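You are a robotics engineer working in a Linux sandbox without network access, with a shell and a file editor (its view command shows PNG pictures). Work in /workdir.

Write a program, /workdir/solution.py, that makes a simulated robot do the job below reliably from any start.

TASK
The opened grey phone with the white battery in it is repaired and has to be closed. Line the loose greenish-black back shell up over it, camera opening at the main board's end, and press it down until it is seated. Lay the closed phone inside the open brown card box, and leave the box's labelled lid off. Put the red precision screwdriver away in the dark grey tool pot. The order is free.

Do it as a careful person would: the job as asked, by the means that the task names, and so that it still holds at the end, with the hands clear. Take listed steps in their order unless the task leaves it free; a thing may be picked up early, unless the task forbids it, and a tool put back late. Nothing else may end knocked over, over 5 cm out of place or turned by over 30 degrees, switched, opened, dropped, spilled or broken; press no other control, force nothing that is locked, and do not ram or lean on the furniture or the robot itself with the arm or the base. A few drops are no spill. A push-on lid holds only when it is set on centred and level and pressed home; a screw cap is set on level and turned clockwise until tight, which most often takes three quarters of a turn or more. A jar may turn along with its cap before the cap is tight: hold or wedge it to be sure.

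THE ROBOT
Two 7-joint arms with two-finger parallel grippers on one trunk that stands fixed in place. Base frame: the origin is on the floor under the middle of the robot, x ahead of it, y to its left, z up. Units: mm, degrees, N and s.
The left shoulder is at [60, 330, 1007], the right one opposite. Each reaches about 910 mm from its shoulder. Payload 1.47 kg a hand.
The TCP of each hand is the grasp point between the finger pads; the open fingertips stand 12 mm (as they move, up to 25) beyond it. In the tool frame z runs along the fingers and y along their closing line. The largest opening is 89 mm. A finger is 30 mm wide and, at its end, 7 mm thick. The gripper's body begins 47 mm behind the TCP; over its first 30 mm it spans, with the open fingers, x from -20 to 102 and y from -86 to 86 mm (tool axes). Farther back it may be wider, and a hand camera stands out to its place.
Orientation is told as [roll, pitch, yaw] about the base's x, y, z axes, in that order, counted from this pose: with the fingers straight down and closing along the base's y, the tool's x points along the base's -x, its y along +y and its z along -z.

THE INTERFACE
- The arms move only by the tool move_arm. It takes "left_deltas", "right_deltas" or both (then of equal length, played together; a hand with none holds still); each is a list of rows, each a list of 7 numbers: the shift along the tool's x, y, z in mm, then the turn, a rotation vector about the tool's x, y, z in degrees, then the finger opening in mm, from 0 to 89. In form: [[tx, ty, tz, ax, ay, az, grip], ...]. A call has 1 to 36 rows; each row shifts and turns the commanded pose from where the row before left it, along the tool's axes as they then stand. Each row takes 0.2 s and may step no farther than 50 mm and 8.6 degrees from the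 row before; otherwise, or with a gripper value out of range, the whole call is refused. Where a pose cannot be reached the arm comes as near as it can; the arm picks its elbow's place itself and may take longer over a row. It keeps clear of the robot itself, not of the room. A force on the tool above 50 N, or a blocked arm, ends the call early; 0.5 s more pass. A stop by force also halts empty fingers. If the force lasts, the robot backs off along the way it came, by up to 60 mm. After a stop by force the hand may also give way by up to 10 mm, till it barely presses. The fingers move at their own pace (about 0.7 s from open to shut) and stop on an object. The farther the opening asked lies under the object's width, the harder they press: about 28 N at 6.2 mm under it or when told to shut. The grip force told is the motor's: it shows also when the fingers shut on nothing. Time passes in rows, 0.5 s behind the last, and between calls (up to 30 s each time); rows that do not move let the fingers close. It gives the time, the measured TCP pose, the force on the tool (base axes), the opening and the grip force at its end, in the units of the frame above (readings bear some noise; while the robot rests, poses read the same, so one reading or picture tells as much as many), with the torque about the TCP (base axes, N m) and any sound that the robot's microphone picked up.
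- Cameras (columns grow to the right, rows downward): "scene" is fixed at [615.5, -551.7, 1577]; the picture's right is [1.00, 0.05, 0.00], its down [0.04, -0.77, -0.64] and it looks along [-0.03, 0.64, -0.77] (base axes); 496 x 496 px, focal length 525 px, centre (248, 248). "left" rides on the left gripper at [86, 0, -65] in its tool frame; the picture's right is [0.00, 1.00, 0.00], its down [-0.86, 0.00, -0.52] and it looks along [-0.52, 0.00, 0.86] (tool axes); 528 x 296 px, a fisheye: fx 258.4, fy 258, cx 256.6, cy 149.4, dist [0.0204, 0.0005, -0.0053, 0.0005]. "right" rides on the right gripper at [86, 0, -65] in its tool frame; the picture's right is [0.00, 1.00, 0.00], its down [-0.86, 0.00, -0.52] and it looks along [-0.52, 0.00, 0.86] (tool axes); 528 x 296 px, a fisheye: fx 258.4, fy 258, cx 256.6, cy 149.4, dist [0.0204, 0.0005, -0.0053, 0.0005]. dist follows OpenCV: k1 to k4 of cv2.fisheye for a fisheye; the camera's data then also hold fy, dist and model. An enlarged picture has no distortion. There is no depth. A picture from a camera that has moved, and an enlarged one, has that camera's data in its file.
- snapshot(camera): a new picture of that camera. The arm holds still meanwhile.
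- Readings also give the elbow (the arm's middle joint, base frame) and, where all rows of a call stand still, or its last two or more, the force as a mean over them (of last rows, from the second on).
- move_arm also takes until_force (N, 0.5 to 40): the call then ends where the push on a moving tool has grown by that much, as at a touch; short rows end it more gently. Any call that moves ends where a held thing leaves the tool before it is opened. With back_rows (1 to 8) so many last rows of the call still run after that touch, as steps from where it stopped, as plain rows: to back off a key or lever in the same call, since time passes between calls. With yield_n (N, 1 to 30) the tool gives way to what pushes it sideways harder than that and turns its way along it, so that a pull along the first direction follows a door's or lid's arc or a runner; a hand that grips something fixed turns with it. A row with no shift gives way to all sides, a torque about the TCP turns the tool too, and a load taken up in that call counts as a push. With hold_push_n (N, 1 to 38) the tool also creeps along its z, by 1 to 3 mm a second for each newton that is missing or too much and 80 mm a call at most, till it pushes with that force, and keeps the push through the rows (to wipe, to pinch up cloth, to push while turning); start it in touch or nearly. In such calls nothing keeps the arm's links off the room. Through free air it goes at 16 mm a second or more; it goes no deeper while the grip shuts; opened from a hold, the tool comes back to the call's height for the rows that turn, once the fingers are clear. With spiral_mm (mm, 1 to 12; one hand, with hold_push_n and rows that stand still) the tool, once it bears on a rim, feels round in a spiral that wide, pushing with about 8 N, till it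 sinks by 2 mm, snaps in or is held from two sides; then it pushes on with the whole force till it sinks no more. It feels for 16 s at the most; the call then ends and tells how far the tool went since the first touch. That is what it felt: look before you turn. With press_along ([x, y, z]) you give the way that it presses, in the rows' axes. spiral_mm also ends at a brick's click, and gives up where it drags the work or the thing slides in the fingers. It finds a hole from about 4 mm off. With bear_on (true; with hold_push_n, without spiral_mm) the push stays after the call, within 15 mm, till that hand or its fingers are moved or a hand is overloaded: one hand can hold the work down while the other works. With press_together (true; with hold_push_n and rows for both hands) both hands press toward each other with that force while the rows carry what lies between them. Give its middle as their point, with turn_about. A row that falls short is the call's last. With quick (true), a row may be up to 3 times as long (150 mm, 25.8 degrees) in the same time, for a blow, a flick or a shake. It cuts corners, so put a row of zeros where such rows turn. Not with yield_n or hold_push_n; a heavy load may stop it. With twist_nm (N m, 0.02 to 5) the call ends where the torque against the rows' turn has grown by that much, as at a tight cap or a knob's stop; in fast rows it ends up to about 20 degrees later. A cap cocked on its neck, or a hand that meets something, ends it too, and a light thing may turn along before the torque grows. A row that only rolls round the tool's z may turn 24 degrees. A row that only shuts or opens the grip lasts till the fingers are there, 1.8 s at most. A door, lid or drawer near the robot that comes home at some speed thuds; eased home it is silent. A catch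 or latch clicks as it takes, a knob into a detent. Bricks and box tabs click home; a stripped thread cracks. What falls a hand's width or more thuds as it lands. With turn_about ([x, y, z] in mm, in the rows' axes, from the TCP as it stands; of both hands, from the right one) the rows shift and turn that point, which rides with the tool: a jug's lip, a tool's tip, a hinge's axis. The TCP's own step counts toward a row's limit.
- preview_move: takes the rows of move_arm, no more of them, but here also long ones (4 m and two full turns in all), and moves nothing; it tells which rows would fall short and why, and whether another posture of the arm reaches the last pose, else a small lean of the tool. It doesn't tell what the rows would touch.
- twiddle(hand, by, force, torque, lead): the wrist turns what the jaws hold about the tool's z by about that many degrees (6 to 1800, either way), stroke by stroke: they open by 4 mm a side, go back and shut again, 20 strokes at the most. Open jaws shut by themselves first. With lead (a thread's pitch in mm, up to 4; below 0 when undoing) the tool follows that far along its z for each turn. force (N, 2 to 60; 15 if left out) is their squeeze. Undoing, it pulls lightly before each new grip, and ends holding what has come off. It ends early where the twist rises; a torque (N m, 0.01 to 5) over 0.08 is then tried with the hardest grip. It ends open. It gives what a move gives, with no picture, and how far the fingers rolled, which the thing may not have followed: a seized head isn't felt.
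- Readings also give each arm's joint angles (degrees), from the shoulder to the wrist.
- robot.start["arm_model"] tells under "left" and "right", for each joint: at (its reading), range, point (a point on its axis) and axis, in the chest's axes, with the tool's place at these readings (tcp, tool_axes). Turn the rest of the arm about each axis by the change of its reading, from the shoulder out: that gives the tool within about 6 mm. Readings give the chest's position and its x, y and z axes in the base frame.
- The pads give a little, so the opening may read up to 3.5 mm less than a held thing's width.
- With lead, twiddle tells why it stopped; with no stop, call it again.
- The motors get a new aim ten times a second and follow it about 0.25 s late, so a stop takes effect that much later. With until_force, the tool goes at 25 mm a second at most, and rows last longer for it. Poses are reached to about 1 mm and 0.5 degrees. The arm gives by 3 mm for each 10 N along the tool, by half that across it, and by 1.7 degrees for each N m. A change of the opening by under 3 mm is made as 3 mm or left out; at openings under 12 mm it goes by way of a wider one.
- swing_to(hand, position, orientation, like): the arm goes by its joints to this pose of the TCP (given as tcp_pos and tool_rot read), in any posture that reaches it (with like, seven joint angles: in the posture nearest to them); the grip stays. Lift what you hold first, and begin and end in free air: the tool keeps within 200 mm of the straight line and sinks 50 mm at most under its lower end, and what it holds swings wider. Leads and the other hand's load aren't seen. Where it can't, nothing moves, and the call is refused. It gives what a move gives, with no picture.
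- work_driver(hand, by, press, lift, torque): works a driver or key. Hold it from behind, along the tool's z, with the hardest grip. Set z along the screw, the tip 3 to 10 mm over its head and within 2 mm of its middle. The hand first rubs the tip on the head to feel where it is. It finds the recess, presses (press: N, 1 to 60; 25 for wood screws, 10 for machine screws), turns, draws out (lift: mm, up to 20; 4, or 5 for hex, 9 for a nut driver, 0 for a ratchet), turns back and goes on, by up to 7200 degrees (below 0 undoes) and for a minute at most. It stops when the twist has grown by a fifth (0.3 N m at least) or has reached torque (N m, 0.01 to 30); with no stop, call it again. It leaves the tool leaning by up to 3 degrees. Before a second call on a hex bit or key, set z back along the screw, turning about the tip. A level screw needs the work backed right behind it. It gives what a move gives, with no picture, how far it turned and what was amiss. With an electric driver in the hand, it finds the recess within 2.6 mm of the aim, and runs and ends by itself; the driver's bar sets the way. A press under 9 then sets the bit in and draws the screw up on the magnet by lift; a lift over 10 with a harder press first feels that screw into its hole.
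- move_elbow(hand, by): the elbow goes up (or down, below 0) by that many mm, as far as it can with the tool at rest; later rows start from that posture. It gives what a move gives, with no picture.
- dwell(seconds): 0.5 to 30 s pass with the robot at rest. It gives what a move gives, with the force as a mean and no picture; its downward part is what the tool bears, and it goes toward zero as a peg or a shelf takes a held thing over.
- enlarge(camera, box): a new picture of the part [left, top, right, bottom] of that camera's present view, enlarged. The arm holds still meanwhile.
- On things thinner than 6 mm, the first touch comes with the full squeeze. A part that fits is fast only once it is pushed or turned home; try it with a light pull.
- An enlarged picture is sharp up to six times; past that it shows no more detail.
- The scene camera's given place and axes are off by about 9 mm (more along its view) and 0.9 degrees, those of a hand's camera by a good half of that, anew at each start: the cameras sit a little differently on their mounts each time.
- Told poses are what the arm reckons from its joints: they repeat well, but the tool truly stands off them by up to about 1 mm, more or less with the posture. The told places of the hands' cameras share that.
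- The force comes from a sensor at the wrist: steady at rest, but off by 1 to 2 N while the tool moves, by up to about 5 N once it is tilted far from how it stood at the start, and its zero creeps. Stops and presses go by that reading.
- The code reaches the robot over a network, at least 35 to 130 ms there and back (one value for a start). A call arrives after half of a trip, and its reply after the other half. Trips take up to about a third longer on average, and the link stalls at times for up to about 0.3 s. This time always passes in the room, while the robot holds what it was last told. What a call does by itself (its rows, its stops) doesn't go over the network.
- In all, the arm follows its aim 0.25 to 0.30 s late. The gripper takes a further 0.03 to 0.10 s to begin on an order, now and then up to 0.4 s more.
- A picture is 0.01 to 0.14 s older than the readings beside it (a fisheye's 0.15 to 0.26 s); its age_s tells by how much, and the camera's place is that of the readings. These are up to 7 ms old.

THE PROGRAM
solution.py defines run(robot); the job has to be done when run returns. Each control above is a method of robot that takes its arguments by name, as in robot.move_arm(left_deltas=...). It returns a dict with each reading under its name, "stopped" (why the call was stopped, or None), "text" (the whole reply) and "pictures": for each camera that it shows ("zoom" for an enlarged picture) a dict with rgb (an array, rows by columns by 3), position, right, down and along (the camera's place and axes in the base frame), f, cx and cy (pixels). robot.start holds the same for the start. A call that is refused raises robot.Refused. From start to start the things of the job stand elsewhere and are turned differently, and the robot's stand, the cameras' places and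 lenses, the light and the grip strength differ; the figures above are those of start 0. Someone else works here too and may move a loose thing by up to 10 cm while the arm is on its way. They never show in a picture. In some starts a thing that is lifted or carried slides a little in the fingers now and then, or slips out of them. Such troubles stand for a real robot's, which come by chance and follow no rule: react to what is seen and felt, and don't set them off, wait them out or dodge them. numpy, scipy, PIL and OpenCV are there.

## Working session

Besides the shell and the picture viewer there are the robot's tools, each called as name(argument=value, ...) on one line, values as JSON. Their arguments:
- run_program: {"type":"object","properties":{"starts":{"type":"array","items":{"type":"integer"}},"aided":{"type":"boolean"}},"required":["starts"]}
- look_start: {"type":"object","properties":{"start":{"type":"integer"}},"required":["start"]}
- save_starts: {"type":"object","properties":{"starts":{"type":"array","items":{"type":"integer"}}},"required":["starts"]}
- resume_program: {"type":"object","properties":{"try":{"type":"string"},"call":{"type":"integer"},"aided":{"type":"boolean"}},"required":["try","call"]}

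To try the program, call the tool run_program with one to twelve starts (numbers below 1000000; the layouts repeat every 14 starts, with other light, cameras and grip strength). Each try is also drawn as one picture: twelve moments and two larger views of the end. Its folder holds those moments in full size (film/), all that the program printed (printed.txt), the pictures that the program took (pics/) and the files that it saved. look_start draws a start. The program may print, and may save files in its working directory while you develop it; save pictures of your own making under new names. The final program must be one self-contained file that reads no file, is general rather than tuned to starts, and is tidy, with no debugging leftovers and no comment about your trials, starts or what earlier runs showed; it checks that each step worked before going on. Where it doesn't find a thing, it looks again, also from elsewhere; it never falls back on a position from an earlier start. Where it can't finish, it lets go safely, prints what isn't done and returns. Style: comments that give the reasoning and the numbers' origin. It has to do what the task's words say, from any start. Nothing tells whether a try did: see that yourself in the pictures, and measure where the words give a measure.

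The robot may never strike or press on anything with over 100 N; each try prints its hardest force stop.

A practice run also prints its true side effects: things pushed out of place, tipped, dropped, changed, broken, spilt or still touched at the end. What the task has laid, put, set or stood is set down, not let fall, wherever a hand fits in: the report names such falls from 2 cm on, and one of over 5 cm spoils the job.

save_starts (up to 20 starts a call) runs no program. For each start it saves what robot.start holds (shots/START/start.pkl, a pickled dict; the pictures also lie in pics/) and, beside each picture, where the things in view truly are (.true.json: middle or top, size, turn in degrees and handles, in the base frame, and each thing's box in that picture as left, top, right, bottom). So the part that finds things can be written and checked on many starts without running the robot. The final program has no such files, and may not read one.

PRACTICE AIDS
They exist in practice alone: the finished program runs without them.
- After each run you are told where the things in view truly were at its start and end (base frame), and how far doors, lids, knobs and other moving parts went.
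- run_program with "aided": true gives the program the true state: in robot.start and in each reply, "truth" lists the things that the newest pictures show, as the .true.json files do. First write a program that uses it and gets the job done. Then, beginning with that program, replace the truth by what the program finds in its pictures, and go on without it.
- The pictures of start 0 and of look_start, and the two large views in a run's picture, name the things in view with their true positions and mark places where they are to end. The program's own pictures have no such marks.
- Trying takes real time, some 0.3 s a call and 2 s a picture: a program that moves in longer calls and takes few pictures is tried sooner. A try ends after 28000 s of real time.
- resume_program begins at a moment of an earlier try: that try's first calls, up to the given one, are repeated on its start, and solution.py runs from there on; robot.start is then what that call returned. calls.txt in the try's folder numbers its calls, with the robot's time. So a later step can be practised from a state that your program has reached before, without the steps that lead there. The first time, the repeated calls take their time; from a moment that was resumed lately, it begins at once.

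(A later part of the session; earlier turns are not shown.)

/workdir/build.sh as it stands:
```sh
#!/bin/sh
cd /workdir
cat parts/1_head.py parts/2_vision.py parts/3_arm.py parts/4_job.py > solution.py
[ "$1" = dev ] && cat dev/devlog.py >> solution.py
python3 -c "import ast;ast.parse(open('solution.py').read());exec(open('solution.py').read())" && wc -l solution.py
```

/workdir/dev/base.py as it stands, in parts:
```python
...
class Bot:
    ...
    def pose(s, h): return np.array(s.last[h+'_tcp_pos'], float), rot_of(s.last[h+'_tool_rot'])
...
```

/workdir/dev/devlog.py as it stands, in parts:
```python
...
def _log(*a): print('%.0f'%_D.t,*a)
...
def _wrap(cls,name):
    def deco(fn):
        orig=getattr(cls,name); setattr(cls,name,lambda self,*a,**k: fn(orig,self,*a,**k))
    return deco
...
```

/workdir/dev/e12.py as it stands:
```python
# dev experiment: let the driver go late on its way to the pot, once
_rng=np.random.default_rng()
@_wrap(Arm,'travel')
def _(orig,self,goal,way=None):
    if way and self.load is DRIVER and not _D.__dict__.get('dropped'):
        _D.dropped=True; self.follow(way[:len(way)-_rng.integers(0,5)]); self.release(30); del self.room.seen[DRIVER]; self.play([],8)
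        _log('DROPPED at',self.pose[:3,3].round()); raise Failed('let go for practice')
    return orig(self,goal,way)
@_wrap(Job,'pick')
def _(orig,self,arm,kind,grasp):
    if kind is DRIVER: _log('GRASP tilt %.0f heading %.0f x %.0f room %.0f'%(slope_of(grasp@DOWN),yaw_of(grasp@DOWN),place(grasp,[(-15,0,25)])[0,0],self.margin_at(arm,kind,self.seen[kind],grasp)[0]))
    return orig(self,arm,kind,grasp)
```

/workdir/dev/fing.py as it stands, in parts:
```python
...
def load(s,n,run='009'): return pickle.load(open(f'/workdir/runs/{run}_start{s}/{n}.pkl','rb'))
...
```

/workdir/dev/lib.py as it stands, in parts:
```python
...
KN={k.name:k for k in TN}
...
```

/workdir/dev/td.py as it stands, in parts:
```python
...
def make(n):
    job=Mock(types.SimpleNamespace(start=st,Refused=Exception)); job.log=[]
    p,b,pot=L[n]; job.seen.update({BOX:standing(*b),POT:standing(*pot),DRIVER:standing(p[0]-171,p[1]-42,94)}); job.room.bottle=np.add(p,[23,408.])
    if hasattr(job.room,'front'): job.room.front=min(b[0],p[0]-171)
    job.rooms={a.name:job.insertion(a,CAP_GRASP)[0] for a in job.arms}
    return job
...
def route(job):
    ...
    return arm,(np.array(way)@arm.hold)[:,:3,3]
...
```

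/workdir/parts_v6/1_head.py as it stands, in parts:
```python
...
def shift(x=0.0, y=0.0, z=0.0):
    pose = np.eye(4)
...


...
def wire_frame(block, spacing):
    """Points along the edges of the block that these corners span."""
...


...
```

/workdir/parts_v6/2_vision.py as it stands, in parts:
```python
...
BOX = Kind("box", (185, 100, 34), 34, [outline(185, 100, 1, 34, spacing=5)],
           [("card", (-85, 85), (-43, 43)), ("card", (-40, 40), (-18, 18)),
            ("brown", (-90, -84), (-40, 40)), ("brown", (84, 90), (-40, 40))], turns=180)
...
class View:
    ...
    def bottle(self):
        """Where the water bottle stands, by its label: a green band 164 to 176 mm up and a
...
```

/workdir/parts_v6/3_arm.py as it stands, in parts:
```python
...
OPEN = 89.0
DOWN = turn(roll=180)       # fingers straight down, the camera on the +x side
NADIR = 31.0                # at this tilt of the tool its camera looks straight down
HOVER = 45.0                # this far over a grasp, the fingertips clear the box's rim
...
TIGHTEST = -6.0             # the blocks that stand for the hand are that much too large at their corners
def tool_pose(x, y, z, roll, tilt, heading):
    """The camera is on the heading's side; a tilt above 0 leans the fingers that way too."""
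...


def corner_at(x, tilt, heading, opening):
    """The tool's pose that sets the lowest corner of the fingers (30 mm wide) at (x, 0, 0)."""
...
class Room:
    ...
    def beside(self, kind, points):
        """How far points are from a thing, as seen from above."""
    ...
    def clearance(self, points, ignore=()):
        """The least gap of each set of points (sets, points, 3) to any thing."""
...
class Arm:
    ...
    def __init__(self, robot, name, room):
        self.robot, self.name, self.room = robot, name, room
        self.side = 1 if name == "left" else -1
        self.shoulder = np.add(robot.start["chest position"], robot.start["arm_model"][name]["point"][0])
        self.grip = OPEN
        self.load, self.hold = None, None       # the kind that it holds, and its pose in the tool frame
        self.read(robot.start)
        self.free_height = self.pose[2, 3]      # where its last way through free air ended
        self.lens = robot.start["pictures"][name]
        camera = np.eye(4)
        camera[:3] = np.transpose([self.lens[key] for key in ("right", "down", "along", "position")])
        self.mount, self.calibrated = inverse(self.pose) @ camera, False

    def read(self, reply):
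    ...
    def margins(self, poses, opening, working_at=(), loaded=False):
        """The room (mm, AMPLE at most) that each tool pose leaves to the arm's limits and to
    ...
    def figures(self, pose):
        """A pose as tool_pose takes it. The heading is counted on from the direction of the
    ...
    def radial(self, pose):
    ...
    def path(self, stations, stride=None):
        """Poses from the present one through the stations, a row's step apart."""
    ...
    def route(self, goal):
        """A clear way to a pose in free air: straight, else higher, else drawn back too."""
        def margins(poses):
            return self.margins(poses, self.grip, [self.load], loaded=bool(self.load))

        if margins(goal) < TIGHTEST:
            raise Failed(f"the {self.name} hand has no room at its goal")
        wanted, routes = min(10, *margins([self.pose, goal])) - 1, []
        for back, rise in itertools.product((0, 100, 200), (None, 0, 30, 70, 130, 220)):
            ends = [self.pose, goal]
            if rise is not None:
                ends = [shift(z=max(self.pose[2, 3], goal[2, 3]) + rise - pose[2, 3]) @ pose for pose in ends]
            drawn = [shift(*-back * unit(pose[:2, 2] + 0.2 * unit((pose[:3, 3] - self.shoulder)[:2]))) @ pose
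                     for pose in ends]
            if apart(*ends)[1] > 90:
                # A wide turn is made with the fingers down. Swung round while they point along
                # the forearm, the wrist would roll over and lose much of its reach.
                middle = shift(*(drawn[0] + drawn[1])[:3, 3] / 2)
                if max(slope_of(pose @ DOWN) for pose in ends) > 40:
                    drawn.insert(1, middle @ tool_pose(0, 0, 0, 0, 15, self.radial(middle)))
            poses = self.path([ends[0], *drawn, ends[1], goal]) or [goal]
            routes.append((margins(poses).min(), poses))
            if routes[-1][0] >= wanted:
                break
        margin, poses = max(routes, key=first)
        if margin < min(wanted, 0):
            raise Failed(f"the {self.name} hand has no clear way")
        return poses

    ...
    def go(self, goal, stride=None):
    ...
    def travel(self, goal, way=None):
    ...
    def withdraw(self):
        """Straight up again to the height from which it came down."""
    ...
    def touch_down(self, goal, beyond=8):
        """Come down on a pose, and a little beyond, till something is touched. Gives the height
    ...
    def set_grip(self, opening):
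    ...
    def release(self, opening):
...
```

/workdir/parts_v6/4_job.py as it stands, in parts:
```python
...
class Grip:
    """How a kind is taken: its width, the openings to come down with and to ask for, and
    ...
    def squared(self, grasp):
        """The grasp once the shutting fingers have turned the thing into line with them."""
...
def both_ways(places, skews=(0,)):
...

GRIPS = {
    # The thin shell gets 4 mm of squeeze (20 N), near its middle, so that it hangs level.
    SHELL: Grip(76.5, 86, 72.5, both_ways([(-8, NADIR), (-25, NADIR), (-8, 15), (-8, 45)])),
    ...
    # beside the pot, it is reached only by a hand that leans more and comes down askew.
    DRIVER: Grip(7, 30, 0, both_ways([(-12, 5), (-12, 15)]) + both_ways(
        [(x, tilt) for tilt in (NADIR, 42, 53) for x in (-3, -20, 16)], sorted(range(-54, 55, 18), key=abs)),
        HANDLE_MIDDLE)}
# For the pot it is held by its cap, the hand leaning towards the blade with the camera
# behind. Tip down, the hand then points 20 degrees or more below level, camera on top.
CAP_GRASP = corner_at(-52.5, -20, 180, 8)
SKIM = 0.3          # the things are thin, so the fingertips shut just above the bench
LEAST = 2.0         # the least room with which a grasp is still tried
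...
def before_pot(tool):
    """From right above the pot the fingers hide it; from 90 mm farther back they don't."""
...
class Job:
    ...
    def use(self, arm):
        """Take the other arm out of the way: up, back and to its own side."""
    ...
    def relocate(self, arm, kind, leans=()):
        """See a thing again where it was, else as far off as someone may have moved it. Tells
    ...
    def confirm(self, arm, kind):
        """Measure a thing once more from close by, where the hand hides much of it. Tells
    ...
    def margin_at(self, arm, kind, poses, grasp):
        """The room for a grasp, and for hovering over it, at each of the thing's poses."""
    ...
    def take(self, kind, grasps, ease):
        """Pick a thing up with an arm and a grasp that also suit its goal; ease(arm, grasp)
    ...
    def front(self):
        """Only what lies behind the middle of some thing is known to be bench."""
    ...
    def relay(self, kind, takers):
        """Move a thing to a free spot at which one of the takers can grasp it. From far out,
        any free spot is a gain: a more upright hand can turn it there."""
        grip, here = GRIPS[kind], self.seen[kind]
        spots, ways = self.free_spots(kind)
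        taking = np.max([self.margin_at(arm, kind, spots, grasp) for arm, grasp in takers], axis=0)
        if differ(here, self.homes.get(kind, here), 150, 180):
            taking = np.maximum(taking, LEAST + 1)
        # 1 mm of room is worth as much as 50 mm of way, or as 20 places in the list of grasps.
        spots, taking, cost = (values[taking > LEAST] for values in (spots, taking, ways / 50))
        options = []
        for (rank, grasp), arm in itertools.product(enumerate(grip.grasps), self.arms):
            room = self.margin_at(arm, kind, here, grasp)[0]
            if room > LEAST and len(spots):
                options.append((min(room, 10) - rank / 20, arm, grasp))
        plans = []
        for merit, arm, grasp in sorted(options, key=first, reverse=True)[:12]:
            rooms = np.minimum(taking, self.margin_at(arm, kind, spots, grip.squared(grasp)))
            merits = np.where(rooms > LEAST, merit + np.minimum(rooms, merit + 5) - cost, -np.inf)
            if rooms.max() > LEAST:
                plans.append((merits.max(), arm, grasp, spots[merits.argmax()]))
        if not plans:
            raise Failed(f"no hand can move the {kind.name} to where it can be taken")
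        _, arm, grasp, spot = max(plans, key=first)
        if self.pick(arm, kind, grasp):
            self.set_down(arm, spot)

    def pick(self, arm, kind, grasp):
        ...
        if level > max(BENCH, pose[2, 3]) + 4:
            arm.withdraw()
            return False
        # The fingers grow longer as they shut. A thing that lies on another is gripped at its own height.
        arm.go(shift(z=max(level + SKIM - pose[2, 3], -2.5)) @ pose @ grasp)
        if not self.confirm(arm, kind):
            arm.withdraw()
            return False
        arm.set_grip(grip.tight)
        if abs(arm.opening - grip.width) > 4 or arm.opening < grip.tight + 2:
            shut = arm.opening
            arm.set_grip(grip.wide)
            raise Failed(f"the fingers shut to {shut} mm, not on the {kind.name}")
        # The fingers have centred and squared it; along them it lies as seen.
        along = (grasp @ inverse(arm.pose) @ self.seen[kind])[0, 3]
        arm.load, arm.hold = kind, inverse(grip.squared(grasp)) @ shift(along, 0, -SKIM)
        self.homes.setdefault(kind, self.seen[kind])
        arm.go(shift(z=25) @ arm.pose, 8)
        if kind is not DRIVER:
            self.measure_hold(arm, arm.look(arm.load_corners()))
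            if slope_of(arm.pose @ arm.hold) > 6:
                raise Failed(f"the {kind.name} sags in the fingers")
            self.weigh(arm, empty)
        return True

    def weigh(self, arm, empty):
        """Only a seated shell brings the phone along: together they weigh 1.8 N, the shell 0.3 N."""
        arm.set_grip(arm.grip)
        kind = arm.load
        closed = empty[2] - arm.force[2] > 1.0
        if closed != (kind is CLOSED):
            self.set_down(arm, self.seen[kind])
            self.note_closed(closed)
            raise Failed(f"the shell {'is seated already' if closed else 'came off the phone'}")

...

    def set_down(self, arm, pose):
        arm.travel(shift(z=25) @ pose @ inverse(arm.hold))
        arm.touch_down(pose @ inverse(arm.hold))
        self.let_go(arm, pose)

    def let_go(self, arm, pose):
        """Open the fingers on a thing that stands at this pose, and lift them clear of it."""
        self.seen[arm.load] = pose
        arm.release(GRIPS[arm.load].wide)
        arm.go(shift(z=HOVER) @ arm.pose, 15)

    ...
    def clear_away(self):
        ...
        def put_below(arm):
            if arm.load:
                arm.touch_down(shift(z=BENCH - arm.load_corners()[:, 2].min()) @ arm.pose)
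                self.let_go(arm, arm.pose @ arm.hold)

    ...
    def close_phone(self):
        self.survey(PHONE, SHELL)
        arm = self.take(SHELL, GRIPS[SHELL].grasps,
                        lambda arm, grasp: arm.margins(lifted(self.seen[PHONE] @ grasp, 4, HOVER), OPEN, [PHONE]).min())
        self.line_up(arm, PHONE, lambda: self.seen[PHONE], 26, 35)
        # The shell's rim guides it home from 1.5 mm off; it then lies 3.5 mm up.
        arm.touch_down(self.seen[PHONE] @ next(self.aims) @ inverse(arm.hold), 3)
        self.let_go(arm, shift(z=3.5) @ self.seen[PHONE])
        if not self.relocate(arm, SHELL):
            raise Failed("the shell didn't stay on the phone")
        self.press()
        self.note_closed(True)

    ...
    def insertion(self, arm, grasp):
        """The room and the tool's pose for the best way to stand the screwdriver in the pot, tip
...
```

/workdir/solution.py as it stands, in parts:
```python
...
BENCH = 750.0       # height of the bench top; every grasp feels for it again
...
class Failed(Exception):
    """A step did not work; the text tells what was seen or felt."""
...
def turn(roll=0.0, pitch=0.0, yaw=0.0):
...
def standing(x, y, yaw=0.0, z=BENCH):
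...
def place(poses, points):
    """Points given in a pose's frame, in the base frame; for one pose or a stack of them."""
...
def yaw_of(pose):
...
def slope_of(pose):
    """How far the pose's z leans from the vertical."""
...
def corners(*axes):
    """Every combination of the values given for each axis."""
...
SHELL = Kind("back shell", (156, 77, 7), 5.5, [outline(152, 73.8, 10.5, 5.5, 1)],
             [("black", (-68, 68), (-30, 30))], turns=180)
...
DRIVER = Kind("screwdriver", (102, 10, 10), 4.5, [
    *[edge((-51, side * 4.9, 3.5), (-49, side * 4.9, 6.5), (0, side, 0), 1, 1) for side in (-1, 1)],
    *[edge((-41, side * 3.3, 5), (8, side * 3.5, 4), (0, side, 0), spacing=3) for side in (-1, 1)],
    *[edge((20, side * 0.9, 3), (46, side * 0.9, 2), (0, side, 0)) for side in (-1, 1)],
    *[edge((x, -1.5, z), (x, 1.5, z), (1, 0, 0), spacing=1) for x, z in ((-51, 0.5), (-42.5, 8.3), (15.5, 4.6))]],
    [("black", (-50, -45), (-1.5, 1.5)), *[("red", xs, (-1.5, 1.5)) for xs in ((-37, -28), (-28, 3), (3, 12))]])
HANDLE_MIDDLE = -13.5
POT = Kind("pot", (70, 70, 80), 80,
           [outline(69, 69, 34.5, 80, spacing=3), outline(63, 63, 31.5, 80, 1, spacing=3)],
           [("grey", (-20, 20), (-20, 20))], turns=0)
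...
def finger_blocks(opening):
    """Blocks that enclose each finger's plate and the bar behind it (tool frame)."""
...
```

```bash
cd /workdir; cat dev/devlog.py; cat dev/fk.py
```

```text
# ======================= development logging (not part of the final program)
import pickle as _pk, time as _tm, traceback as _tb
class _D: n=0; view=None; truth={}; t=0; fits=[]; robot=None
def _f(p): return '(%.1f %.1f %.1f y%.1f t%.0f)'%(*p[:3,3],yaw_of(p),slope_of(p))
_TN={PHONE:'opened grey phone',SHELL:'black back shell',CLOSED:'black back shell',BOX:'brown card job box',DRIVER:'red precision screwdriver',POT:'grey tool pot'}
def _tr(kind):
    t=_D.truth.get(_TN[kind])
    return '' if t is None else ' T%s y%s t%s z%s'%([round(v) for v in t['centre']],t['yaw'],t['tilt'],t['foot_top_z'])
def _log(*a): print('%.0f'%_D.t,*a)
def _flush():
    v=_D.view
    if v is None: return
    im=(255*(v.rgb[...,::-1]/255.)**.7).astype(np.uint8).copy(); im[v.clear<1]=im[v.clear<1]*.75
    for E,p in v.drawn:
        for u in v.project(place(p,E[:,:3])): cv2.circle(im,tuple(np.round(np.clip(u,-1e3,2e3)*8).astype(int)),6,(0,255,255),-1,cv2.LINE_AA,3)
    cv2.putText(im,str(v.n),(5,22),0,.7,(0,0,255),2)
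    cv2.imwrite('v%02d.jpg'%v.n,im); _D.view=None
def _wrap(cls,name):
    def deco(fn):
        orig=getattr(cls,name); setattr(cls,name,lambda self,*a,**k: fn(orig,self,*a,**k))
    return deco
@_wrap(Arm,'picture')
def _(orig,self,box):
    _flush(); v=orig(self,box); pic=_D.reply['pictures']['zoom']; v.rgb=pic['rgb']; _D.n+=1; v.n=_D.n; v.drawn=[]; _D.view=v
    _pk.dump(dict(pic=pic,camera=v.camera,tool=self.pose,opening=self.opening,hold=self.hold,load=self.load and self.load.name,truth=_D.truth,seen={k.name:p for k,p in self.room.seen.items()}),open('v%02d.pkl'%v.n,'wb'))
    return v
_depth=[0]
def _kind(edges): return next((k for k in _TN if k.edges is edges),None)
@_wrap(View,'fit')
def _(orig,self,edges,*a,**k):
    r=orig(self,edges,*a,**k); kind=_kind(edges)
    if not _depth[0] and kind: _log(' v%d fit'%self.n,kind.name,'%.2f'%r[0],_f(r[1]),_tr(kind)); self.drawn.append((edges,r[1]))
    return r
def _quiet(orig,*a,**k):
    _depth[0]+=1
    try: return orig(*a,**k)
    finally: _depth[0]-=1
for _n in ('judge','find'):
    def _mk(nm):
        @_wrap(View,nm)
        def _(orig,self,kind,*a,**k):
            r=_quiet(orig,self,kind,*a,**k)
            if not _depth[0]:
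                x=' ring %.2f/%.2f'%(self.ring_contrast(kind,r[1]),self.ring_contrast(kind,r[1]@turn(yaw=180))) if kind in (SHELL,CLOSED) else ''
                _log(' v%d'%self.n,nm,kind.name,'%.2f c%.2f'%(r[0],self.colours_suit(kind,r[1]))+x,_f(r[1]),_tr(kind)); self.drawn.append((kind.edges,r[1]))
            return r
    _mk(_n)
@_wrap(Job,'measure_hold')
def _(orig,self,arm,view):
    h=arm.hold; best=[0]; f=view.fit
    def fit(*a,**k):
        r=f(*a,**k); best[0]=max(best[0],r[0]); return r
    view.fit=fit
    try: _quiet(orig,self,arm,view)
    finally:
        del view.fit; d=inverse(h)@arm.hold
        _log(' v%d hold'%view.n,'%.2f'%best[0],'d',d[:3,3].round(1),Rotation.from_matrix(d[:3,:3]).as_euler('xyz',degrees=True).round(1),_f(arm.pose@arm.hold),_tr(arm.load)); view.drawn.append((arm.load.edges,arm.pose@arm.hold))
@_wrap(Arm,'calibrate')
def _(orig,self):
    m=self.mount; orig(self); _log('calib',self.name,self.calibrated,(self.mount-m)[:3,3].round(1))
@_wrap(Arm,'play')
def _(orig,self,poses,*a,**k):
    try: return orig(self,poses,*a,**k)
    finally:
        r=_D.reply
        if (r['stopped'] and 'as much as was asked' not in r['stopped']) or r.get('heard') or (abs(self.force).max()>5 and self.grip>0 or self.force[2]>27):
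            _log('  #%d'%_D.calls,self.name[0],'at',self.figures(self.pose).round(1),'F',self.force,'w',self.opening,('touch' if 'as much as was asked' in r['stopped'] else 'STOP '+r['stopped'][:130]) if r['stopped'] else '',r.get('heard') or '')
@_wrap(Job,'pick')
def _(orig,self,arm,kind,grasp):
    _log('PICK',kind.name,arm.name); r=orig(self,arm,kind,grasp); _log('picked',r); return r
@_wrap(Arm,'touch_down')
def _(orig,self,goal,*a):
    r=orig(self,goal,*a); _log('  #%d touch'%_D.calls,'off',(self.figures(self.pose)-self.figures(goal)).round(1),'z %.1f'%self.pose[2,3],'stopped' if _D.reply['stopped'] else 'NO TOUCH'); return r
@_wrap(Arm,'travel')
def _(orig,self,goal,way=None):
    poses=way or self.route(goal); m=self.margins(poses,self.grip,[self.load],loaded=bool(self.load))
    _log(' #%d travel'%_D.calls,self.name[0],self.figures(goal).round(),'n',len(poses),'m %.0f'%m.min(),'top %.0f'%max(p[2,3] for p in poses),'overbox %d'%(self.room.beside(BOX,(np.array(poses)@self.hold)[:,:3,3])<25).sum() if self.load is DRIVER and BOX in self.room.seen else '')
    try: return orig(self,goal,poses)
    finally:
        if slope_of(goal@DOWN)>46 or abs(_D.reply.get(self.name+'_joint angles',[0]*7)[4])>70: _log('   joints',np.round(_D.reply.get(self.name+'_joint angles',0)))
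@_wrap(Arm,'look')
def _(orig,self,points):
    v=orig(self,points); u=v.project(points); out=max((-u).max(),(u-528).max())
    if 3<out and v.focal>130: _log('   v%d uncovered by %.0f px f %.0f'%(v.n,out,v.focal))
    return v
@_wrap(Job,'weigh')
def _(orig,self,arm,empty):
    try: orig(self,arm,empty)
    finally: _log('  weight %.2f'%(empty[2]-arm.force[2]))
@_wrap(Job,'measure_swing')
def _(orig,self,arm):
    h=arm.hold; orig(self,arm); _log('  swing %.0f'%apart(h,arm.hold)[1])
@_wrap(Job,'stands_in_pot')
def _(orig,self,arm):
    r=orig(self,arm); _log('  red',r); return r
@_wrap(Arm,'set_grip')
def _(orig,self,opening):
    orig(self,opening)
    if opening in (0,66,72.5) and not self.load: _log('  #%d grip'%_D.calls,self.opening,'tips z %.1f'%place(self.pose,np.vstack(finger_blocks(self.opening)))[:,2].min(),'Fz %.1f'%self.force[2])
class _Robot:
    def __init__(s,r): s.r=r; s.start=r.start; s.Refused=r.Refused; _D.calls=0
    def __getattr__(s,n):
        def call(**k):
            r=getattr(s.r,n)(**k); _D.reply=r; _D.calls+=1; _D.t=r.get('time',_D.t)
            if n=='enlarge' and 'truth' in r: _D.truth={t['name']:t for t in r['truth'] if 'centre' in t}
            return r
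        return call
_run=run
def run(robot):
    import contextlib, io
    np.set_printoptions(suppress=True,linewidth=200); buf=io.StringIO(); t=_tm.time()
    try:
        with contextlib.redirect_stdout(buf): _run(_Robot(robot))
    except Exception: buf.write(_tb.format_exc()); print('CRASH',_tb.format_exc()[-400:])
    _flush(); open('log.txt','w').write(buf.getvalue())
    print(' '.join(l[:90] for l in buf.getvalue().split('\n') if l.startswith(('Trouble','Not','Done'))),'| %d pics %.0f s real'%(_D.n,_tm.time()-t))
import pickle,sys,numpy as np
exec(''.join(open('/workdir/parts/'+f).read() for f in ('1_head.py','2_vision.py','3_arm.py','4_job.py')))
np.set_printoptions(suppress=True,linewidth=200,precision=1)
S=pickle.load(open('/workdir/shots/0/start.pkl','rb'))
def fk(name,q):
    m=S['arm_model'][name]; T=shift(*S['chest position']); pts=[];axs=[]
    for p,a,d in zip(m['point'],m['axis'],np.subtract(q,m['at'])):
        pts.append(place(T,[p])[0]); axs.append(T[:3,:3]@unit(np.array(a)))
        R=np.eye(4); R[:3,:3]=Rotation.from_rotvec(unit(np.array(a))*d,degrees=True).as_matrix()
        T=T@shift(*p)@R@shift(*-np.array(p))
    E=shift(*m['tcp']); E[:3,:3]=np.array(m['tool_axes']).T
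    return T@E,np.array(pts),np.array(axs)
def jac(name,q):
    T,p,a=fk(name,q); return T,np.vstack([np.cross(a,T[:3,3]-p).T,200*a.T])*np.pi/180
def err(T,G): return np.r_[G[:3,3]-T[:3,3],200*Rotation.from_matrix(G[:3,:3]@T[:3,:3].T).as_rotvec()]
def ik(name,G,q,n=30):
    q=np.array(q,float)
    for _ in range(n):
        T,J=jac(name,q); e=err(T,G)
        if np.linalg.norm(e)<.05: break
        d=J.T@np.linalg.solve(J@J.T+.01*np.eye(6),e); q+=d*min(1,15/abs(d).max())
    return q,np.linalg.norm(e)
def manifold(name,G,q,n=200,step=6):
    out=[]; last=None
    for _ in range(n):
        q,e=ik(name,G,q); T,J=jac(name,q); v=np.linalg.svd(J)[2][-1]
        if last is not None and v@last<0: v=-v
        out.append(q.copy()); last=v; q=q+step*v
    return out
if __name__=='__main__':
    q=[-5.8,42.1,35.6,77.1,114.3,-23.8,-129.2]
    T,p,a=fk('left',q); print(T, p)
    for q in manifold('left',T,q,240)[::8]:
        T_,p,a=fk('left',q); print(wrapped(q),'elbow',p[3],'wrist',p[4])
```

```bash
cd /workdir/dev; cat > /tmp/t10.py <<'E'
import sys; sys.path.insert(0,'/workdir/dev')
from td import *
job=make(8); left=job.arms[1]
d=pickle.load(open('/workdir/runs/027_start92/v44.pkl','rb')); print({k:(v[:3,3].round(1)) for k,v in d['seen'].items()})
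job.seen.clear(); job.seen.update({KN[k]:v for k,v in d['seen'].items() if k!='screwdriver'})
for n in range(29,44):
    dd,v=load('/workdir/runs/027_start92/v%02d.pkl'%n); b=v.bottle()
    if b is not None and n in (29,30,31,32,33,34,39,40): job.room.bottle=b; print(n,b)
left.pose=tool_pose(897,283,934,58,60,-17)
for g in (0,16,89):
    left.grip=g; print(g,left.margins(left.pose,g), left.margins(left.path([before_pot(shift(z=-95)@left.pose)],10),g).round())
left.grip=16
room,tool=job.insertion(left,CAP_GRASP); print(room,left.figures(tool))
for goal in (before_pot(tool),tool_pose(420,440,1110,0,15,0)):
    try: w=left.route(goal); print(left.margins(w,16).round())
    except Failed as e: print(e)
E
OMP_NUM_THREADS=1 python3 /tmp/t10.py; grep -h "travel l \[8[0-9][0-9]" ../runs/0{18,22,24}_start*/log.txt | awk '{print $(NF-4)}' | sort -n | uniq -c | head -20
```

```text
{'box': array([546.6, 267.9, 745.4]), 'pot': array([906.2, 322.2, 750.1]), 'screwdriver': array([699.1, -66.1, 749.5])}
29 [789.8 327.7]
33 [787.8 327.5]
39 [789.7 328.1]
0 [3.5] [ 6.  5.  5.  6.  7. 11. 15. 15. 15. 15.]
16 [0.7] [ 1.  1.  1.  1.  3.  6. 11. 15. 15. 15.]
89 [-20.] [-20. -20. -20. -16. -11.  -4.   4.  12.  15.  15.]
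0.1350119034310353 [900.4 284.2 848.3  31.7  69.   10.2]
[ 1.  1. -0.  1.  6. 12. 15. 15.]
the left hand has no clear way
      1 2
      9 3
      7 4
      1 9
      2 10
      1 11
      4 12
      1 13
      2 14
      6 15
      1 33
      1 40
      1 42
      1 52
```

```bash
cd /workdir; python3 - <<'E'
p='parts/3_arm.py'; s=open(p).read()
s=s.replace("        if margin < min(wanted, 0):\n","        if margin < min(wanted, TIGHTEST):\n")
s=s.replace("""        self.free_height = self.pose[2, 3]      # where its last way through free air ended
""","""        self.free_height = self.pose[2, 3]      # where its last way through free air ended
        self.unloaded = self.force              # what it felt in free air before its last grasp
""")
open(p,'w').write(s)
p='parts/4_job.py'; s=open(p).read()
old=s[s.index("GRIPS = {"):s.index("    # The thin shell gets")]
s=s.replace(old,"""# The more a hand leans, the farther it reaches; beyond 53 degrees its body is too near the bench.
FAR_TILTS, SKEWS = (NADIR, 42, 53), sorted(range(-54, 55, 18), key=abs)
GRIPS = {
""")
old=s[s.index("    DRIVER: Grip(7, 30"):s.index("# For the pot it is held by its cap")]
s=s.replace(old,"""    DRIVER: Grip(7, 30, 0, both_ways([(-12, 5), (-12, 15)]) + both_ways(
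        [(x, tilt) for tilt in FAR_TILTS for x in (-3, -18, -28, 16)], SKEWS), HANDLE_MIDDLE)}
""")
old=s[s.index("        if not plans:\n"):s.index("        arm.set_grip(grip.tight)\n")]
s=s.replace(old,'''        if plans:
            _, arm, grasp, spot = max(plans, key=first)
            if self.pick(arm, kind, grasp):
                self.set_down(arm, spot)
        elif kind is DRIVER:
            self.draw_out()
        else:
            raise Failed(f"no hand can move the {kind.name} to where it can be taken")

    def draw_out(self):
        """Lying against the pot, the screwdriver may offer only its blade. Lifted by that it would
        swing, so it is drawn along the bench by 70 mm, till its handle is where the blade was."""
        grip, here, plans = GRIPS[DRIVER], self.seen[DRIVER], []
        for arm, tilt, skew in itertools.product(self.arms, FAR_TILTS, SKEWS):
            grasp = corner_at(42, tilt, 180 + skew, grip.width)     # 9 mm from the tip
            # Shutting fingers turn it into line with them. Where the handle would then push
            # something, they first lead the blade round, so that it turns about its cap instead.
            turned = np.array([here @ shift(x) @ turn(yaw=skew) @ shift(-x) for x in (42, -50)])
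            lined = turned[self.room.clearance(place(turned, corners(range(-50, 51), [0], [4])), [DRIVER]).argmax()]
            poses = np.array([lined, lined @ shift(70)])
            tools = poses @ grip.squared(grasp)
            room = min(*self.margin_at(arm, DRIVER, here, grasp), *arm.margins(tools, grip.wide, [DRIVER]))
            if room > LEAST and tools[1, 0, 3] > self.front():
                legs = np.diff([here @ grasp, *tools], axis=0)[:, :3, 3]
                plans.append((min(room, 8) - abs(skew) / 20, arm, grasp, legs, poses[1]))
        if not plans:
            raise Failed("no hand can get at the screwdriver")
        _, arm, grasp, legs, self_end = max(plans, key=first)
        if self.come_down(arm, DRIVER, grasp):
            for opening, leg in zip((6, grip.tight), legs):     # at 6 mm the blade (2 mm) is still loose
                arm.set_grip(opening)
                arm.go(shift(*leg) @ arm.pose, 6)
            self.let_go(arm, DRIVER, self_end)

    def come_down(self, arm, kind, grasp):
        """Set the open fingers round a thing. False if it has been moved, so that the plan is stale."""
        self.use(arm)
        arm.grip = OPEN
        arm.travel(shift(z=HOVER) @ self.seen[kind] @ grasp)
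        if not self.relocate(arm, kind):
            return False
        arm.set_grip(GRIPS[kind].opening(grasp))
        pose, arm.unloaded = self.seen[kind], arm.force
        arm.touch_down(shift(z=max(BENCH - pose[2, 3], -8)) @ pose @ grasp, 10)
        level = place(arm.pose, np.vstack(finger_blocks(arm.opening)))[:, 2].min()
        # A finger that stops 4 mm above the thing's foot has landed on something.
        if level <= max(BENCH, pose[2, 3]) + 4:
            # The fingers grow longer as they shut. A thing that lies on another is gripped at its own height.
            arm.go(shift(z=max(level + SKIM - pose[2, 3], -2.5)) @ pose @ grasp)
            if self.confirm(arm, kind):
                return True
        arm.withdraw()
        return False

    def pick(self, arm, kind, grasp):
        """Grasp and lift a thing. False if the plan is stale."""
        grip = GRIPS[kind]
        if not self.come_down(arm, kind, grasp):
            return False
'''.replace('self_end','end'))
s=s.replace("            self.weigh(arm, empty)\n","            self.weigh(arm)\n").replace("def weigh(self, arm, empty):","def weigh(self, arm):").replace("closed = empty[2] - arm.force[2] > 1.0","closed = arm.unloaded[2] - arm.force[2] > 1.0")
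s=s.replace('''    def let_go(self, arm, pose):
        """Open the fingers on a thing that stands at this pose, and lift them clear of it."""
        self.seen[arm.load] = pose
        arm.release(GRIPS[arm.load].wide)''','''    def let_go(self, arm, kind, pose):
        """Open the fingers on a thing that stands at this pose, and lift them clear of it."""
        self.seen[kind] = pose
        arm.release(GRIPS[kind].wide)''')
s=s.replace("self.let_go(arm, pose)","self.let_go(arm, arm.load, pose)").replace("self.let_go(arm, arm.pose @ arm.hold)","self.let_go(arm, arm.load, arm.pose @ arm.hold)").replace("self.let_go(arm, shift(z=3.5)","self.let_go(arm, SHELL, shift(z=3.5)")
open(p,'w').write(s)
p='dev/devlog.py'; s=open(p).read()
s=s.replace("""def _(orig,self,arm,empty):
    try: orig(self,arm,empty)
    finally: _log('  weight %.2f'%(empty[2]-arm.force[2]))""","""def _(orig,self,arm):
    try: orig(self,arm)
    finally: _log('  weight %.2f'%(arm.unloaded[2]-arm.force[2]))""")
open(p,'w').write(s)
p='dev/e12.py'; s=open(p).read()
s=s.replace("@_wrap(Job,'pick')","@_wrap(Job,'come_down')").replace("_rng.integers(0,5)","_rng.integers(0,3)")
open(p,'w').write(s)
p='dev/td.py'; s=open(p).read()
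s=s.replace("    def set_down(","""    def come_down(self,arm,kind,grasp):
        self.log.append(('draw',arm.name[0],round(slope_of(grasp@DOWN)),round(yaw_of(grasp@DOWN)))); arm.pose=self.seen[kind]@grasp
        arm.set_grip=arm.go=arm.release=lambda *a:None; return True
    def set_down(""")
open(p,'w').write(s)
E
grep -n "let_go" parts/4_job.py; ./build.sh; awk 'length>120' solution.py; cat > /tmp/t11.py <<'E'
import sys; sys.path.insert(0,'/workdir/dev')
from td import *
import time
C={1:((819,202,139),(848,226)),2:((838,84,8),(853,157)),3:((835,158,-65),(871,178)),9:((890,149,146),(919,175))}
for n,(d,pot) in C.items():
    job=make(n); take(job); job.log=[]; job.seen[POT]=standing(*pot); job.seen[DRIVER]=standing(*d); t=time.time()
    for a in job.arms: a.load=None
    try: take(job)
    except Failed as e: print(e)
    print(n,job.log,time.time()-t)
E
cd dev; OMP_NUM_THREADS=1 python3 /tmp/t11.py
```

```text
291:            self.let_go(arm, DRIVER, end)
356:        self.let_go(arm, arm.load, pose)
358:    def let_go(self, arm, kind, pose):
422:                self.let_go(arm, arm.load, arm.pose @ arm.hold)
440:        self.let_go(arm, SHELL, shift(z=3.5) @ self.seen[PHONE])
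1364 solution.py
no hand can get at the screwdriver
1 [] 0.6236531734466553
2 [('l', [838.0, 84.0], 8)] 0.001538991928100586
3 [('l', [835.0, 158.0], -65), ('r', [654.0, -121.0], 34), ('l', [654.0, -121.0], 14)] 1.3733534812927246
9 [('l', [890.0, 149.0], 146), ('r', [674.0, -121.0], 94), ('l', [704.0, -121.0], -6)] 1.2789311408996582
```

```bash
cd /workdir; grep -v " judge " runs/027_start86/log.txt | sed -n '/DROPPED/,$p' | cut -c1-200 | grep -v travel | head -24; cat > /tmp/t12.py <<'E'
import sys; sys.path.insert(0,'/workdir/dev')
from td import *
job=make(1); job.seen[POT]=standing(848,226); job.seen[DRIVER]=here=standing(819,202,139); grip=GRIPS[DRIVER]; arm=job.arms[1]
for tilt,skew in itertools.product(FAR_TILTS,(0,18,27,36,54)):
    grasp = corner_at(42, tilt, 180 + skew, grip.width)
    turned = np.array([here @ shift(x) @ turn(yaw=skew) @ shift(-x) for x in (42, -50)])
    c=job.room.clearance(place(turned, corners(range(-50, 51), [0], [4])), [DRIVER]); lined=turned[c.argmax()]
    poses = np.array([lined, lined @ shift(70)]); tools = poses @ grip.squared(grasp)
    print(tilt,skew,c,job.margin_at(arm, DRIVER, here, grasp),arm.margins(tools, grip.wide, [DRIVER]),[arm.figures(t).round() for t in (here@grasp,*tools)])
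E
cd dev; OMP_NUM_THREADS=1 python3 /tmp/t12.py
```

```text
220 DROPPED at [751.  96. 936.]
Trouble (put the screwdriver in the pot): let go for practice.
227  v27 find screwdriver 0.73 c0.86 (838.4 86.5 750.1 y-176.6 t0)  T[838, 84, 754] y-86.0 t88 z[745.0, 762.0]
227  v27 find pot 0.82 c0.99 (850.8 159.2 749.5 y0.0 t0)  T[853, 157, 790] y-126.0 t0 z[750.0, 830.0]
239  v28 find screwdriver 0.74 c0.60 (840.3 83.4 750.0 y-177.6 t0)  T[838, 84, 754] y-86.0 t88 z[745.0, 762.0]
239  v28 find pot 0.84 c0.99 (852.2 156.5 750.5 y0.0 t0)  T[853, 157, 790] y-126.0 t0 z[750.0, 830.0]
Trouble (put the screwdriver in the pot): no hand can move the screwdriver to where it can be taken.
253  v29 find screwdriver 0.76 c0.87 (839.7 86.9 750.2 y-176.7 t0)  T[838, 84, 754] y-86.0 t88 z[745.0, 762.0]
253  v29 find pot 0.81 c0.99 (851.3 159.6 749.7 y0.0 t0)  T[853, 157, 790] y-126.0 t0 z[750.0, 830.0]
259  v30 find screwdriver 0.76 c0.63 (841.4 82.9 750.1 y-177.5 t0)  T[838, 84, 754] y-86.0 t88 z[745.0, 762.0]
259  v30 find pot 0.80 c0.99 (853.4 156.5 750.3 y0.0 t0)  T[853, 157, 790] y-126.0 t0 z[750.0, 830.0]
Trouble (put the screwdriver in the pot): no hand can move the screwdriver to where it can be taken.
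268  v31 find screwdriver 0.77 c0.87 (839.9 86.6 750.2 y-176.6 t0)  T[838, 84, 754] y-86.0 t88 z[745.0, 762.0]
268  v31 find pot 0.82 c0.99 (851.3 159.7 749.9 y0.0 t0)  T[853, 157, 790] y-126.0 t0 z[750.0, 830.0]
275  v32 find screwdriver 0.71 c0.69 (841.1 84.0 750.0 y-177.6 t0)  T[838, 84, 754] y-86.0 t88 z[745.0, 762.0]
275  v32 find pot 0.81 c0.99 (852.3 157.3 750.4 y0.0 t0)  T[853, 157, 790] y-126.0 t0 z[750.0, 830.0]
Trouble (put the screwdriver in the pot): no hand can move the screwdriver to where it can be taken.
284  v33 find screwdriver 0.74 c0.81 (841.5 86.1 750.1 y-176.5 t0)  T[838, 84, 754] y-86.0 t88 z[745.0, 762.0]
284  v33 find pot 0.82 c0.99 (852.0 158.8 749.9 y0.0 t0)  T[853, 157, 790] y-126.0 t0 z[750.0, 830.0]
290  v34 find screwdriver 0.76 c0.66 (842.2 83.3 750.0 y-177.8 t0)  T[838, 84, 754] y-86.0 t88 z[745.0, 762.0]
290  v34 find pot 0.82 c0.99 (852.9 156.7 750.4 y0.0 t0)  T[853, 157, 790] y-126.0 t0 z[750.0, 830.0]
Trouble (put the screwdriver in the pot): no hand can move the screwdriver to where it can be taken.
299  v35 find screwdriver 0.75 c0.87 (839.9 86.8 750.2 y-176.7 t0)  T[838, 84, 754] y-86.0 t88 z[745.0, 762.0]
299  v35 find pot 0.80 c0.99 (851.6 159.7 749.7 y0.0 t0)  T[853, 157, 790] y-126.0 t0 z[750.0, 830.0]
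31.0 0 [2.1 2.1] [-1.6] [ -1.6 -19.6] [array([787., 229., 779.,  -0.,  31., -41.]), array([787., 229., 779.,  -0.,  31., -41.]), array([735., 275., 779.,  -0.,  31., -41.])]
31.0 18 [-1.7 13.9] [-1.3] [  9.7 -27.7] [array([787., 230., 779.,  -0.,  31., -23.]), array([772., 205., 779.,  -0.,  31., -23.]), array([708., 232., 779.,  -0.,  31., -23.])]
31.0 27 [-1.7 18. ] [1.5] [ 15.  -27.7] [array([787., 230., 779.,  -0.,  31., -14.]), array([768., 191., 779.,  -0.,  31., -14.]), array([700., 208., 779.,  -0.,  31., -14.])]
31.0 36 [-1.3 20.8] [7.8] [ 12.5 -27.7] [array([787., 230., 779.,  -0.,  31.,  -5.]), array([765., 177., 779.,  -0.,  31.,  -5.]), array([695., 183., 779.,  -0.,  31.,  -5.])]
31.0 54 [-1.6 22.5] [1.1] [  3.5 -21.7] [array([787., 230., 779.,  -0.,  31.,  13.]), array([767., 149., 779.,  -0.,  31.,  13.]), array([699., 133., 779.,  -0.,  31.,  13.])]
42 0 [2.1 2.1] [-2.2] [ -2.2 -21.5] [array([783., 233., 778.,  -0.,  42., -41.]), array([783., 233., 778.,  -0.,  42., -41.]), array([730., 279., 778.,  -0.,  42., -41.])]
42 18 [-1.7 13.9] [0.5] [  3.9 -28.5] [array([782., 232., 778.,  -0.,  42., -23.]), array([767., 207., 778.,  -0.,  42., -23.]), array([703., 235., 778.,  -0.,  42., -23.])]
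42 27 [-1.7 18. ] [3.9] [  3.9 -28.5] [array([782., 231., 778.,  -0.,  42., -14.]), array([762., 193., 778.,  -0.,  42., -14.]), array([694., 210., 778.,  -0.,  42., -14.])]
42 36 [-1.3 20.8] [3.9] [  3.9 -28.5] [array([782., 230., 778.,  -0.,  42.,  -5.]), array([760., 178., 778.,  -0.,  42.,  -5.]), array([690., 184., 778.,  -0.,  42.,  -5.])]
42 54 [-1.6 22.5] [3.9] [ -2.2 -23.1] [array([782., 228., 778.,  -0.,  42.,  13.]), array([762., 147., 778.,  -0.,  42.,  13.]), array([694., 132., 778.,  -0.,  42.,  13.])]
53 0 [2.1 2.1] [-9.2] [ -9.2 -22.9] [array([779., 237., 777.,  -0.,  53., -41.]), array([779., 237., 777.,  -0.,  53., -41.]), array([726., 283., 777.,  -0.,  53., -41.])]
53 18 [-1.7 13.9] [-9.2] [ -9.2 -29.6] [array([777., 234., 777.,  -0.,  53., -23.]), array([762., 209., 777.,  -0.,  53., -23.]), array([698., 237., 777.,  -0.,  53., -23.])]
53 27 [-1.7 18. ] [-9.2] [ -9.2 -29.6] [array([777., 232., 777.,  -0.,  53., -14.]), array([757., 194., 777.,  -0.,  53., -14.]), array([689., 211., 777.,  -0.,  53., -14.])]
53 36 [-1.3 20.8] [-9.2] [ -9.2 -29.6] [array([777., 230., 777.,  -0.,  53.,  -5.]), array([754., 178., 777.,  -0.,  53.,  -5.]), array([685., 184., 777.,  -0.,  53.,  -5.])]
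53 54 [-1.6 22.5] [-9.2] [ -9.2 -25.1] [array([777., 227., 777.,  -0.,  53.,  13.]), array([757., 146., 777.,  -0.,  53.,  13.]), array([688., 130., 777.,  -0.,  53.,  13.])]
```

```bash
cd /workdir; for s in 85 87 93 91 94; do grep -v " judge " runs/027_start$s/log.txt | sed -n '/DROPPED/,$p' | grep "find screw" | sort -k5 -r | head -2 | cut -c1-140; done; python3 - <<'E'
p='parts/4_job.py'; s=open(p).read()
old=s[s.index("    def draw_out(self):"):s.index("    def come_down(")]
s=s.replace(old,'''    def draw_out(self):
        """Lying against the pot, the screwdriver may offer only its blade. Lifted by that it would
        swing, so it is drawn along the bench: if there is room, till its handle is where the blade was."""
        grip, here, plans = GRIPS[DRIVER], self.seen[DRIVER], []
        for arm, tilt, skew, way in itertools.product(self.arms, FAR_TILTS, SKEWS, (10, 30, 50, 70)):
            grasp = corner_at(42, tilt, 180 + skew, grip.width)     # 9 mm from the tip
            # Shutting fingers turn it into line with them. Where the handle would then push
            # something, they first lead the blade round, so that it turns about its cap instead.
            turned = np.array([here @ shift(x) @ turn(yaw=skew) @ shift(-x) for x in (42, -50)])
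            lined = turned[self.room.clearance(place(turned, corners(range(-50, 51), [0], [4])), [DRIVER]).argmax()]
            tools = np.array([lined, lined @ shift(way)]) @ grip.squared(grasp)
            room = min(*self.margin_at(arm, DRIVER, here, grasp), *arm.margins(tools, grip.wide, [DRIVER]))
            if room > LEAST and tools[1, 0, 3] > self.front():
                legs = np.diff([here @ grasp, *tools], axis=0)[:, :3, 3]
                plans.append((min(room, 8) + (way - abs(skew)) / 20, arm, grasp, legs, lined @ shift(way)))
        if not plans:
            raise Failed("no hand can get at the screwdriver")
        _, arm, grasp, legs, end = max(plans, key=first)
        if self.come_down(arm, DRIVER, grasp):
            for opening, leg in zip((6, grip.tight), legs):     # at 6 mm the blade (2 mm) is still loose
                arm.set_grip(opening)
                arm.go(shift(*leg) @ arm.pose, 6)
            self.let_go(arm, DRIVER, end)

''')
open(p,'w').write(s)
E
./build.sh; awk 'length>120' solution.py; cd dev; sed -i 's/2:((838,84,8)/2:((840,85,-177)/' /tmp/t11.py; OMP_NUM_THREADS=1 python3 /tmp/t11.py
```

```text
273  v31 find screwdriver 0.87 c0.68 (815.8 198.6 749.9 y137.1 t0)  T[819, 202, 754] y45.0 t88 z[745.0, 762.0]
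327  v38 find screwdriver 0.86 c0.80 (821.7 203.4 750.1 y134.8 t0)  T[819, 202, 754] y45.0 t88 z[745.0, 762.0]
250  v30 find screwdriver 0.89 c0.88 (826.7 155.4 749.8 y114.5 t0)  T[835, 158, 754] y-159.0 t88 z[745.0, 762.0]
372  v45 find screwdriver 0.89 c0.80 (831.6 154.2 749.8 y115.5 t0)  T[835, 158, 754] y-159.0 t88 z[745.0, 762.0]
253  v29 find screwdriver 0.80 c0.80 (892.4 142.7 749.9 y140.2 t0)  T[890, 149, 754] y52.0 t88 z[745.0, 762.0]
357  v41 find screwdriver 0.80 c0.78 (893.5 144.5 750.0 y135.5 t0)  T[890, 149, 754] y52.0 t88 z[745.0, 762.0]
202  v25 find screwdriver 0.79 c0.47 (780.6 72.7 749.7 y-176.2 t0)  T[782, 69, 754] y97.0 t88 z[745.0, 762.0]
213  v26 find screwdriver 0.72 c0.59 (783.0 68.2 750.0 y-175.3 t0)  T[782, 69, 754] y97.0 t88 z[745.0, 762.0]
244  v28 find screwdriver 0.85 c0.80 (810.9 168.3 749.8 y75.8 t0)  T[806, 167, 754] y166.0 t88 z[745.0, 762.0]
232  v27 find screwdriver 0.75 c0.71 (806.3 167.1 749.9 y76.1 t0)  T[806, 167, 754] y166.0 t88 z[745.0, 762.0]
1363 solution.py
1 [('draw', 'l', 31, -144), ('l', [797.0, 174.0], 175), ('r', [674.0, -71.0], 94), ('l', [704.0, -71.0], 14)] 2.687969446182251
2 [('l', [840.0, 85.0], -177), ('r', [644.0, -121.0], 74), ('l', [674.0, -31.0], -66)] 1.5361340045928955
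3 [('l', [835.0, 158.0], -65), ('r', [654.0, -121.0], 34), ('l', [654.0, -121.0], 14)] 1.277294635772705
9 [('l', [890.0, 149.0], 146), ('r', [674.0, -121.0], 94), ('l', [704.0, -121.0], -6)] 1.2889697551727295
```

```bash
cd /workdir/dev; cat > /tmp/t11.py <<'E'
import sys; sys.path.insert(0,'/workdir/dev')
from td import *
import time
C={1:((819,201,136),(848,226)),2:((840,85,-177),(853,157)),3:((831,155,115),(869,178)),9:((892,144,138),(919,175))}
rng=np.random.default_rng(0)
for n,(d,pot) in C.items():
  for k in range(4):
    job=make(n); job.homes[DRIVER]=job.seen[DRIVER]; job.seen[POT]=standing(*pot+rng.normal(0,1.5,2)); job.seen[DRIVER]=standing(*d+rng.normal(0,1.5,3)); t=time.time()
    try: take(job)
    except Failed as e: print(e,end=' ')
    print(n,job.log,'%.1f'%(time.time()-t))
E
OMP_NUM_THREADS=1 python3 /tmp/t11.py
```

```text
1 [('draw', 'l', 31, -144), ('l', [796.0, 175.0], 171), ('r', [674.0, -71.0], 94), ('l', [704.0, -71.0], 14)] 2.7
no hand can get at the screwdriver 1 [] 1.0
1 [('draw', 'l', 31, -144), ('l', [791.0, 175.0], 170), ('r', [674.0, -71.0], 94), ('l', [704.0, -71.0], 14)] 2.7
1 [('draw', 'l', 31, -144), ('l', [796.0, 175.0], 174), ('r', [674.0, -71.0], 94), ('l', [704.0, -71.0], 14)] 2.8
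2 [('l', [839.0, 86.0], -176), ('r', [644.0, -121.0], 74), ('l', [674.0, -31.0], -66)] 1.8
2 [('l', [839.0, 84.0], -177), ('r', [644.0, -121.0], 74), ('l', [674.0, -31.0], -66)] 1.6
2 [('l', [840.0, 86.0], -177), ('r', [644.0, -121.0], 74), ('l', [674.0, -31.0], -66)] 1.7
2 [('l', [840.0, 86.0], -175), ('r', [644.0, -121.0], 74), ('l', [674.0, -31.0], -66)] 1.6
no hand can get at the screwdriver 3 [] 1.0
no hand can get at the screwdriver 3 [] 1.0
no hand can get at the screwdriver 3 [] 0.9
no hand can get at the screwdriver 3 [] 1.0
9 [('draw', 'l', 53, -144), ('l', [872.0, 116.0], 174), ('r', [674.0, -121.0], 94), ('l', [704.0, -121.0], -6)] 2.6
9 [('draw', 'l', 42, -126), ('l', [850.0, 97.0], -171), ('r', [674.0, -121.0], 94), ('l', [704.0, -121.0], -6)] 2.6
9 [('draw', 'l', 42, -126), ('l', [855.0, 91.0], -165), ('r', [674.0, -121.0], 94), ('l', [704.0, -121.0], -6)] 2.6
9 [('draw', 'l', 42, -144), ('l', [812.0, 119.0], 177), ('r', [674.0, -121.0], 94), ('l', [704.0, -121.0], -6)] 2.6
```

```bash
cd /workdir/dev; cat > t9.py <<'E'
# offline: driver toppled against the pot, blade towards the robot; blade grasp variants
from td import *
def grasps(xs,sk=54,step=18,tilts=(31,42,53)): return np.array([corner_at(x,t,180+s,7) for x in xs for t in tilts for s in range(-sk,sk+1,step)])
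SETS={'now':(np.array(GRIPS[DRIVER].grasps),30,33),'b':(grasps([42]),30,33),'b30':(grasps([42]),30,0),'b22':(grasps([42]),22,0),'b72':(grasps([42],72),30,0),'b72/22':(grasps([42],72),22,0),'fine':(grasps([42],72,9),22,0),'x46':(grasps([46],72,9),22,0)}
def one(n):
    job=make(n); rng=np.random.default_rng(n); out=[]; pot=job.seen[POT]; rad=job.arms[1].radial(pot)
    while len(out)<20:
        side=rng.choice([-1,1]); a=rad+180+side*rng.uniform(0,90); pose=pot@turn(yaw=a)@shift(39+rng.exponential(4))@turn(yaw=-90*side)@shift(rng.uniform(-15,42))
        w=place(pose,wire_frame(DRIVER.hull,10))
        if job.room.beside(BOX,w).min()<0 or np.linalg.norm(w[:,:2]-job.room.bottle,axis=1).min()<43: continue
        job.seen[DRIVER]=pose; r=[]
        for G,o0,o1 in SETS.values():
            T=pose@G; best=-99
            for arm in job.arms:
                low=np.zeros(len(G)); ops=(o0+o1*abs(G[:,0,1])).round()
                for o in set(ops): low[ops==o]=arm.margins(T[ops==o],o,[DRIVER])
                best=np.maximum(best,np.minimum(low,arm.margins(shift(z=HOVER)@T,OPEN,[DRIVER])).max())
            r.append(best)
        out.append(r)
    return np.array(out)
if __name__=='__main__':
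    np.set_printoptions(precision=2)
    with Pool(2) as P: R=P.map(one,range(14),1)
    for n,r in enumerate(R): print(n,(np.maximum.accumulate(r,1)>2).mean(0))
    r=np.vstack(R); print(list(SETS),(np.maximum.accumulate(r,1)>2).mean(0),(r>2).mean(0))
E
time OMP_NUM_THREADS=1 python3 t9.py
```

```text
0 [0.45 0.6  0.6  0.6  0.6  0.6  0.6  0.6 ]
1 [0.5 0.9 0.9 0.9 0.9 0.9 0.9 0.9]
2 [0.55 0.95 0.95 0.95 0.95 0.95 0.95 0.95]
3 [0.3  0.6  0.6  0.65 0.65 0.65 0.65 0.7 ]
4 [0.85 1.   1.   1.   1.   1.   1.   1.  ]
5 [0.65 1.   1.   1.   1.   1.   1.   1.  ]
6 [0.65 0.9  0.9  0.9  0.9  0.9  0.9  0.9 ]
7 [0.6  0.85 0.85 0.85 0.85 0.85 0.9  0.95]
8 [0. 0. 0. 0. 0. 0. 0. 0.]
9 [0.3  0.75 0.75 0.75 0.75 0.75 0.8  0.8 ]
10 [0.  0.1 0.1 0.1 0.1 0.1 0.1 0.1]
11 [0.45 0.8  0.8  0.8  0.8  0.8  0.8  0.8 ]
12 [0.6 1.  1.  1.  1.  1.  1.  1. ]
13 [0.45 0.95 0.95 0.95 0.95 0.95 0.95 0.95]
['now', 'b', 'b30', 'b22', 'b72', 'b72/22', 'fine', 'x46'] [0.45 0.74 0.74 0.75 0.75 0.75 0.75 0.76] [0.45 0.65 0.57 0.55 0.59 0.57 0.6  0.65]
real	0m17.168s
user	0m31.898s
sys	0m1.533s
```

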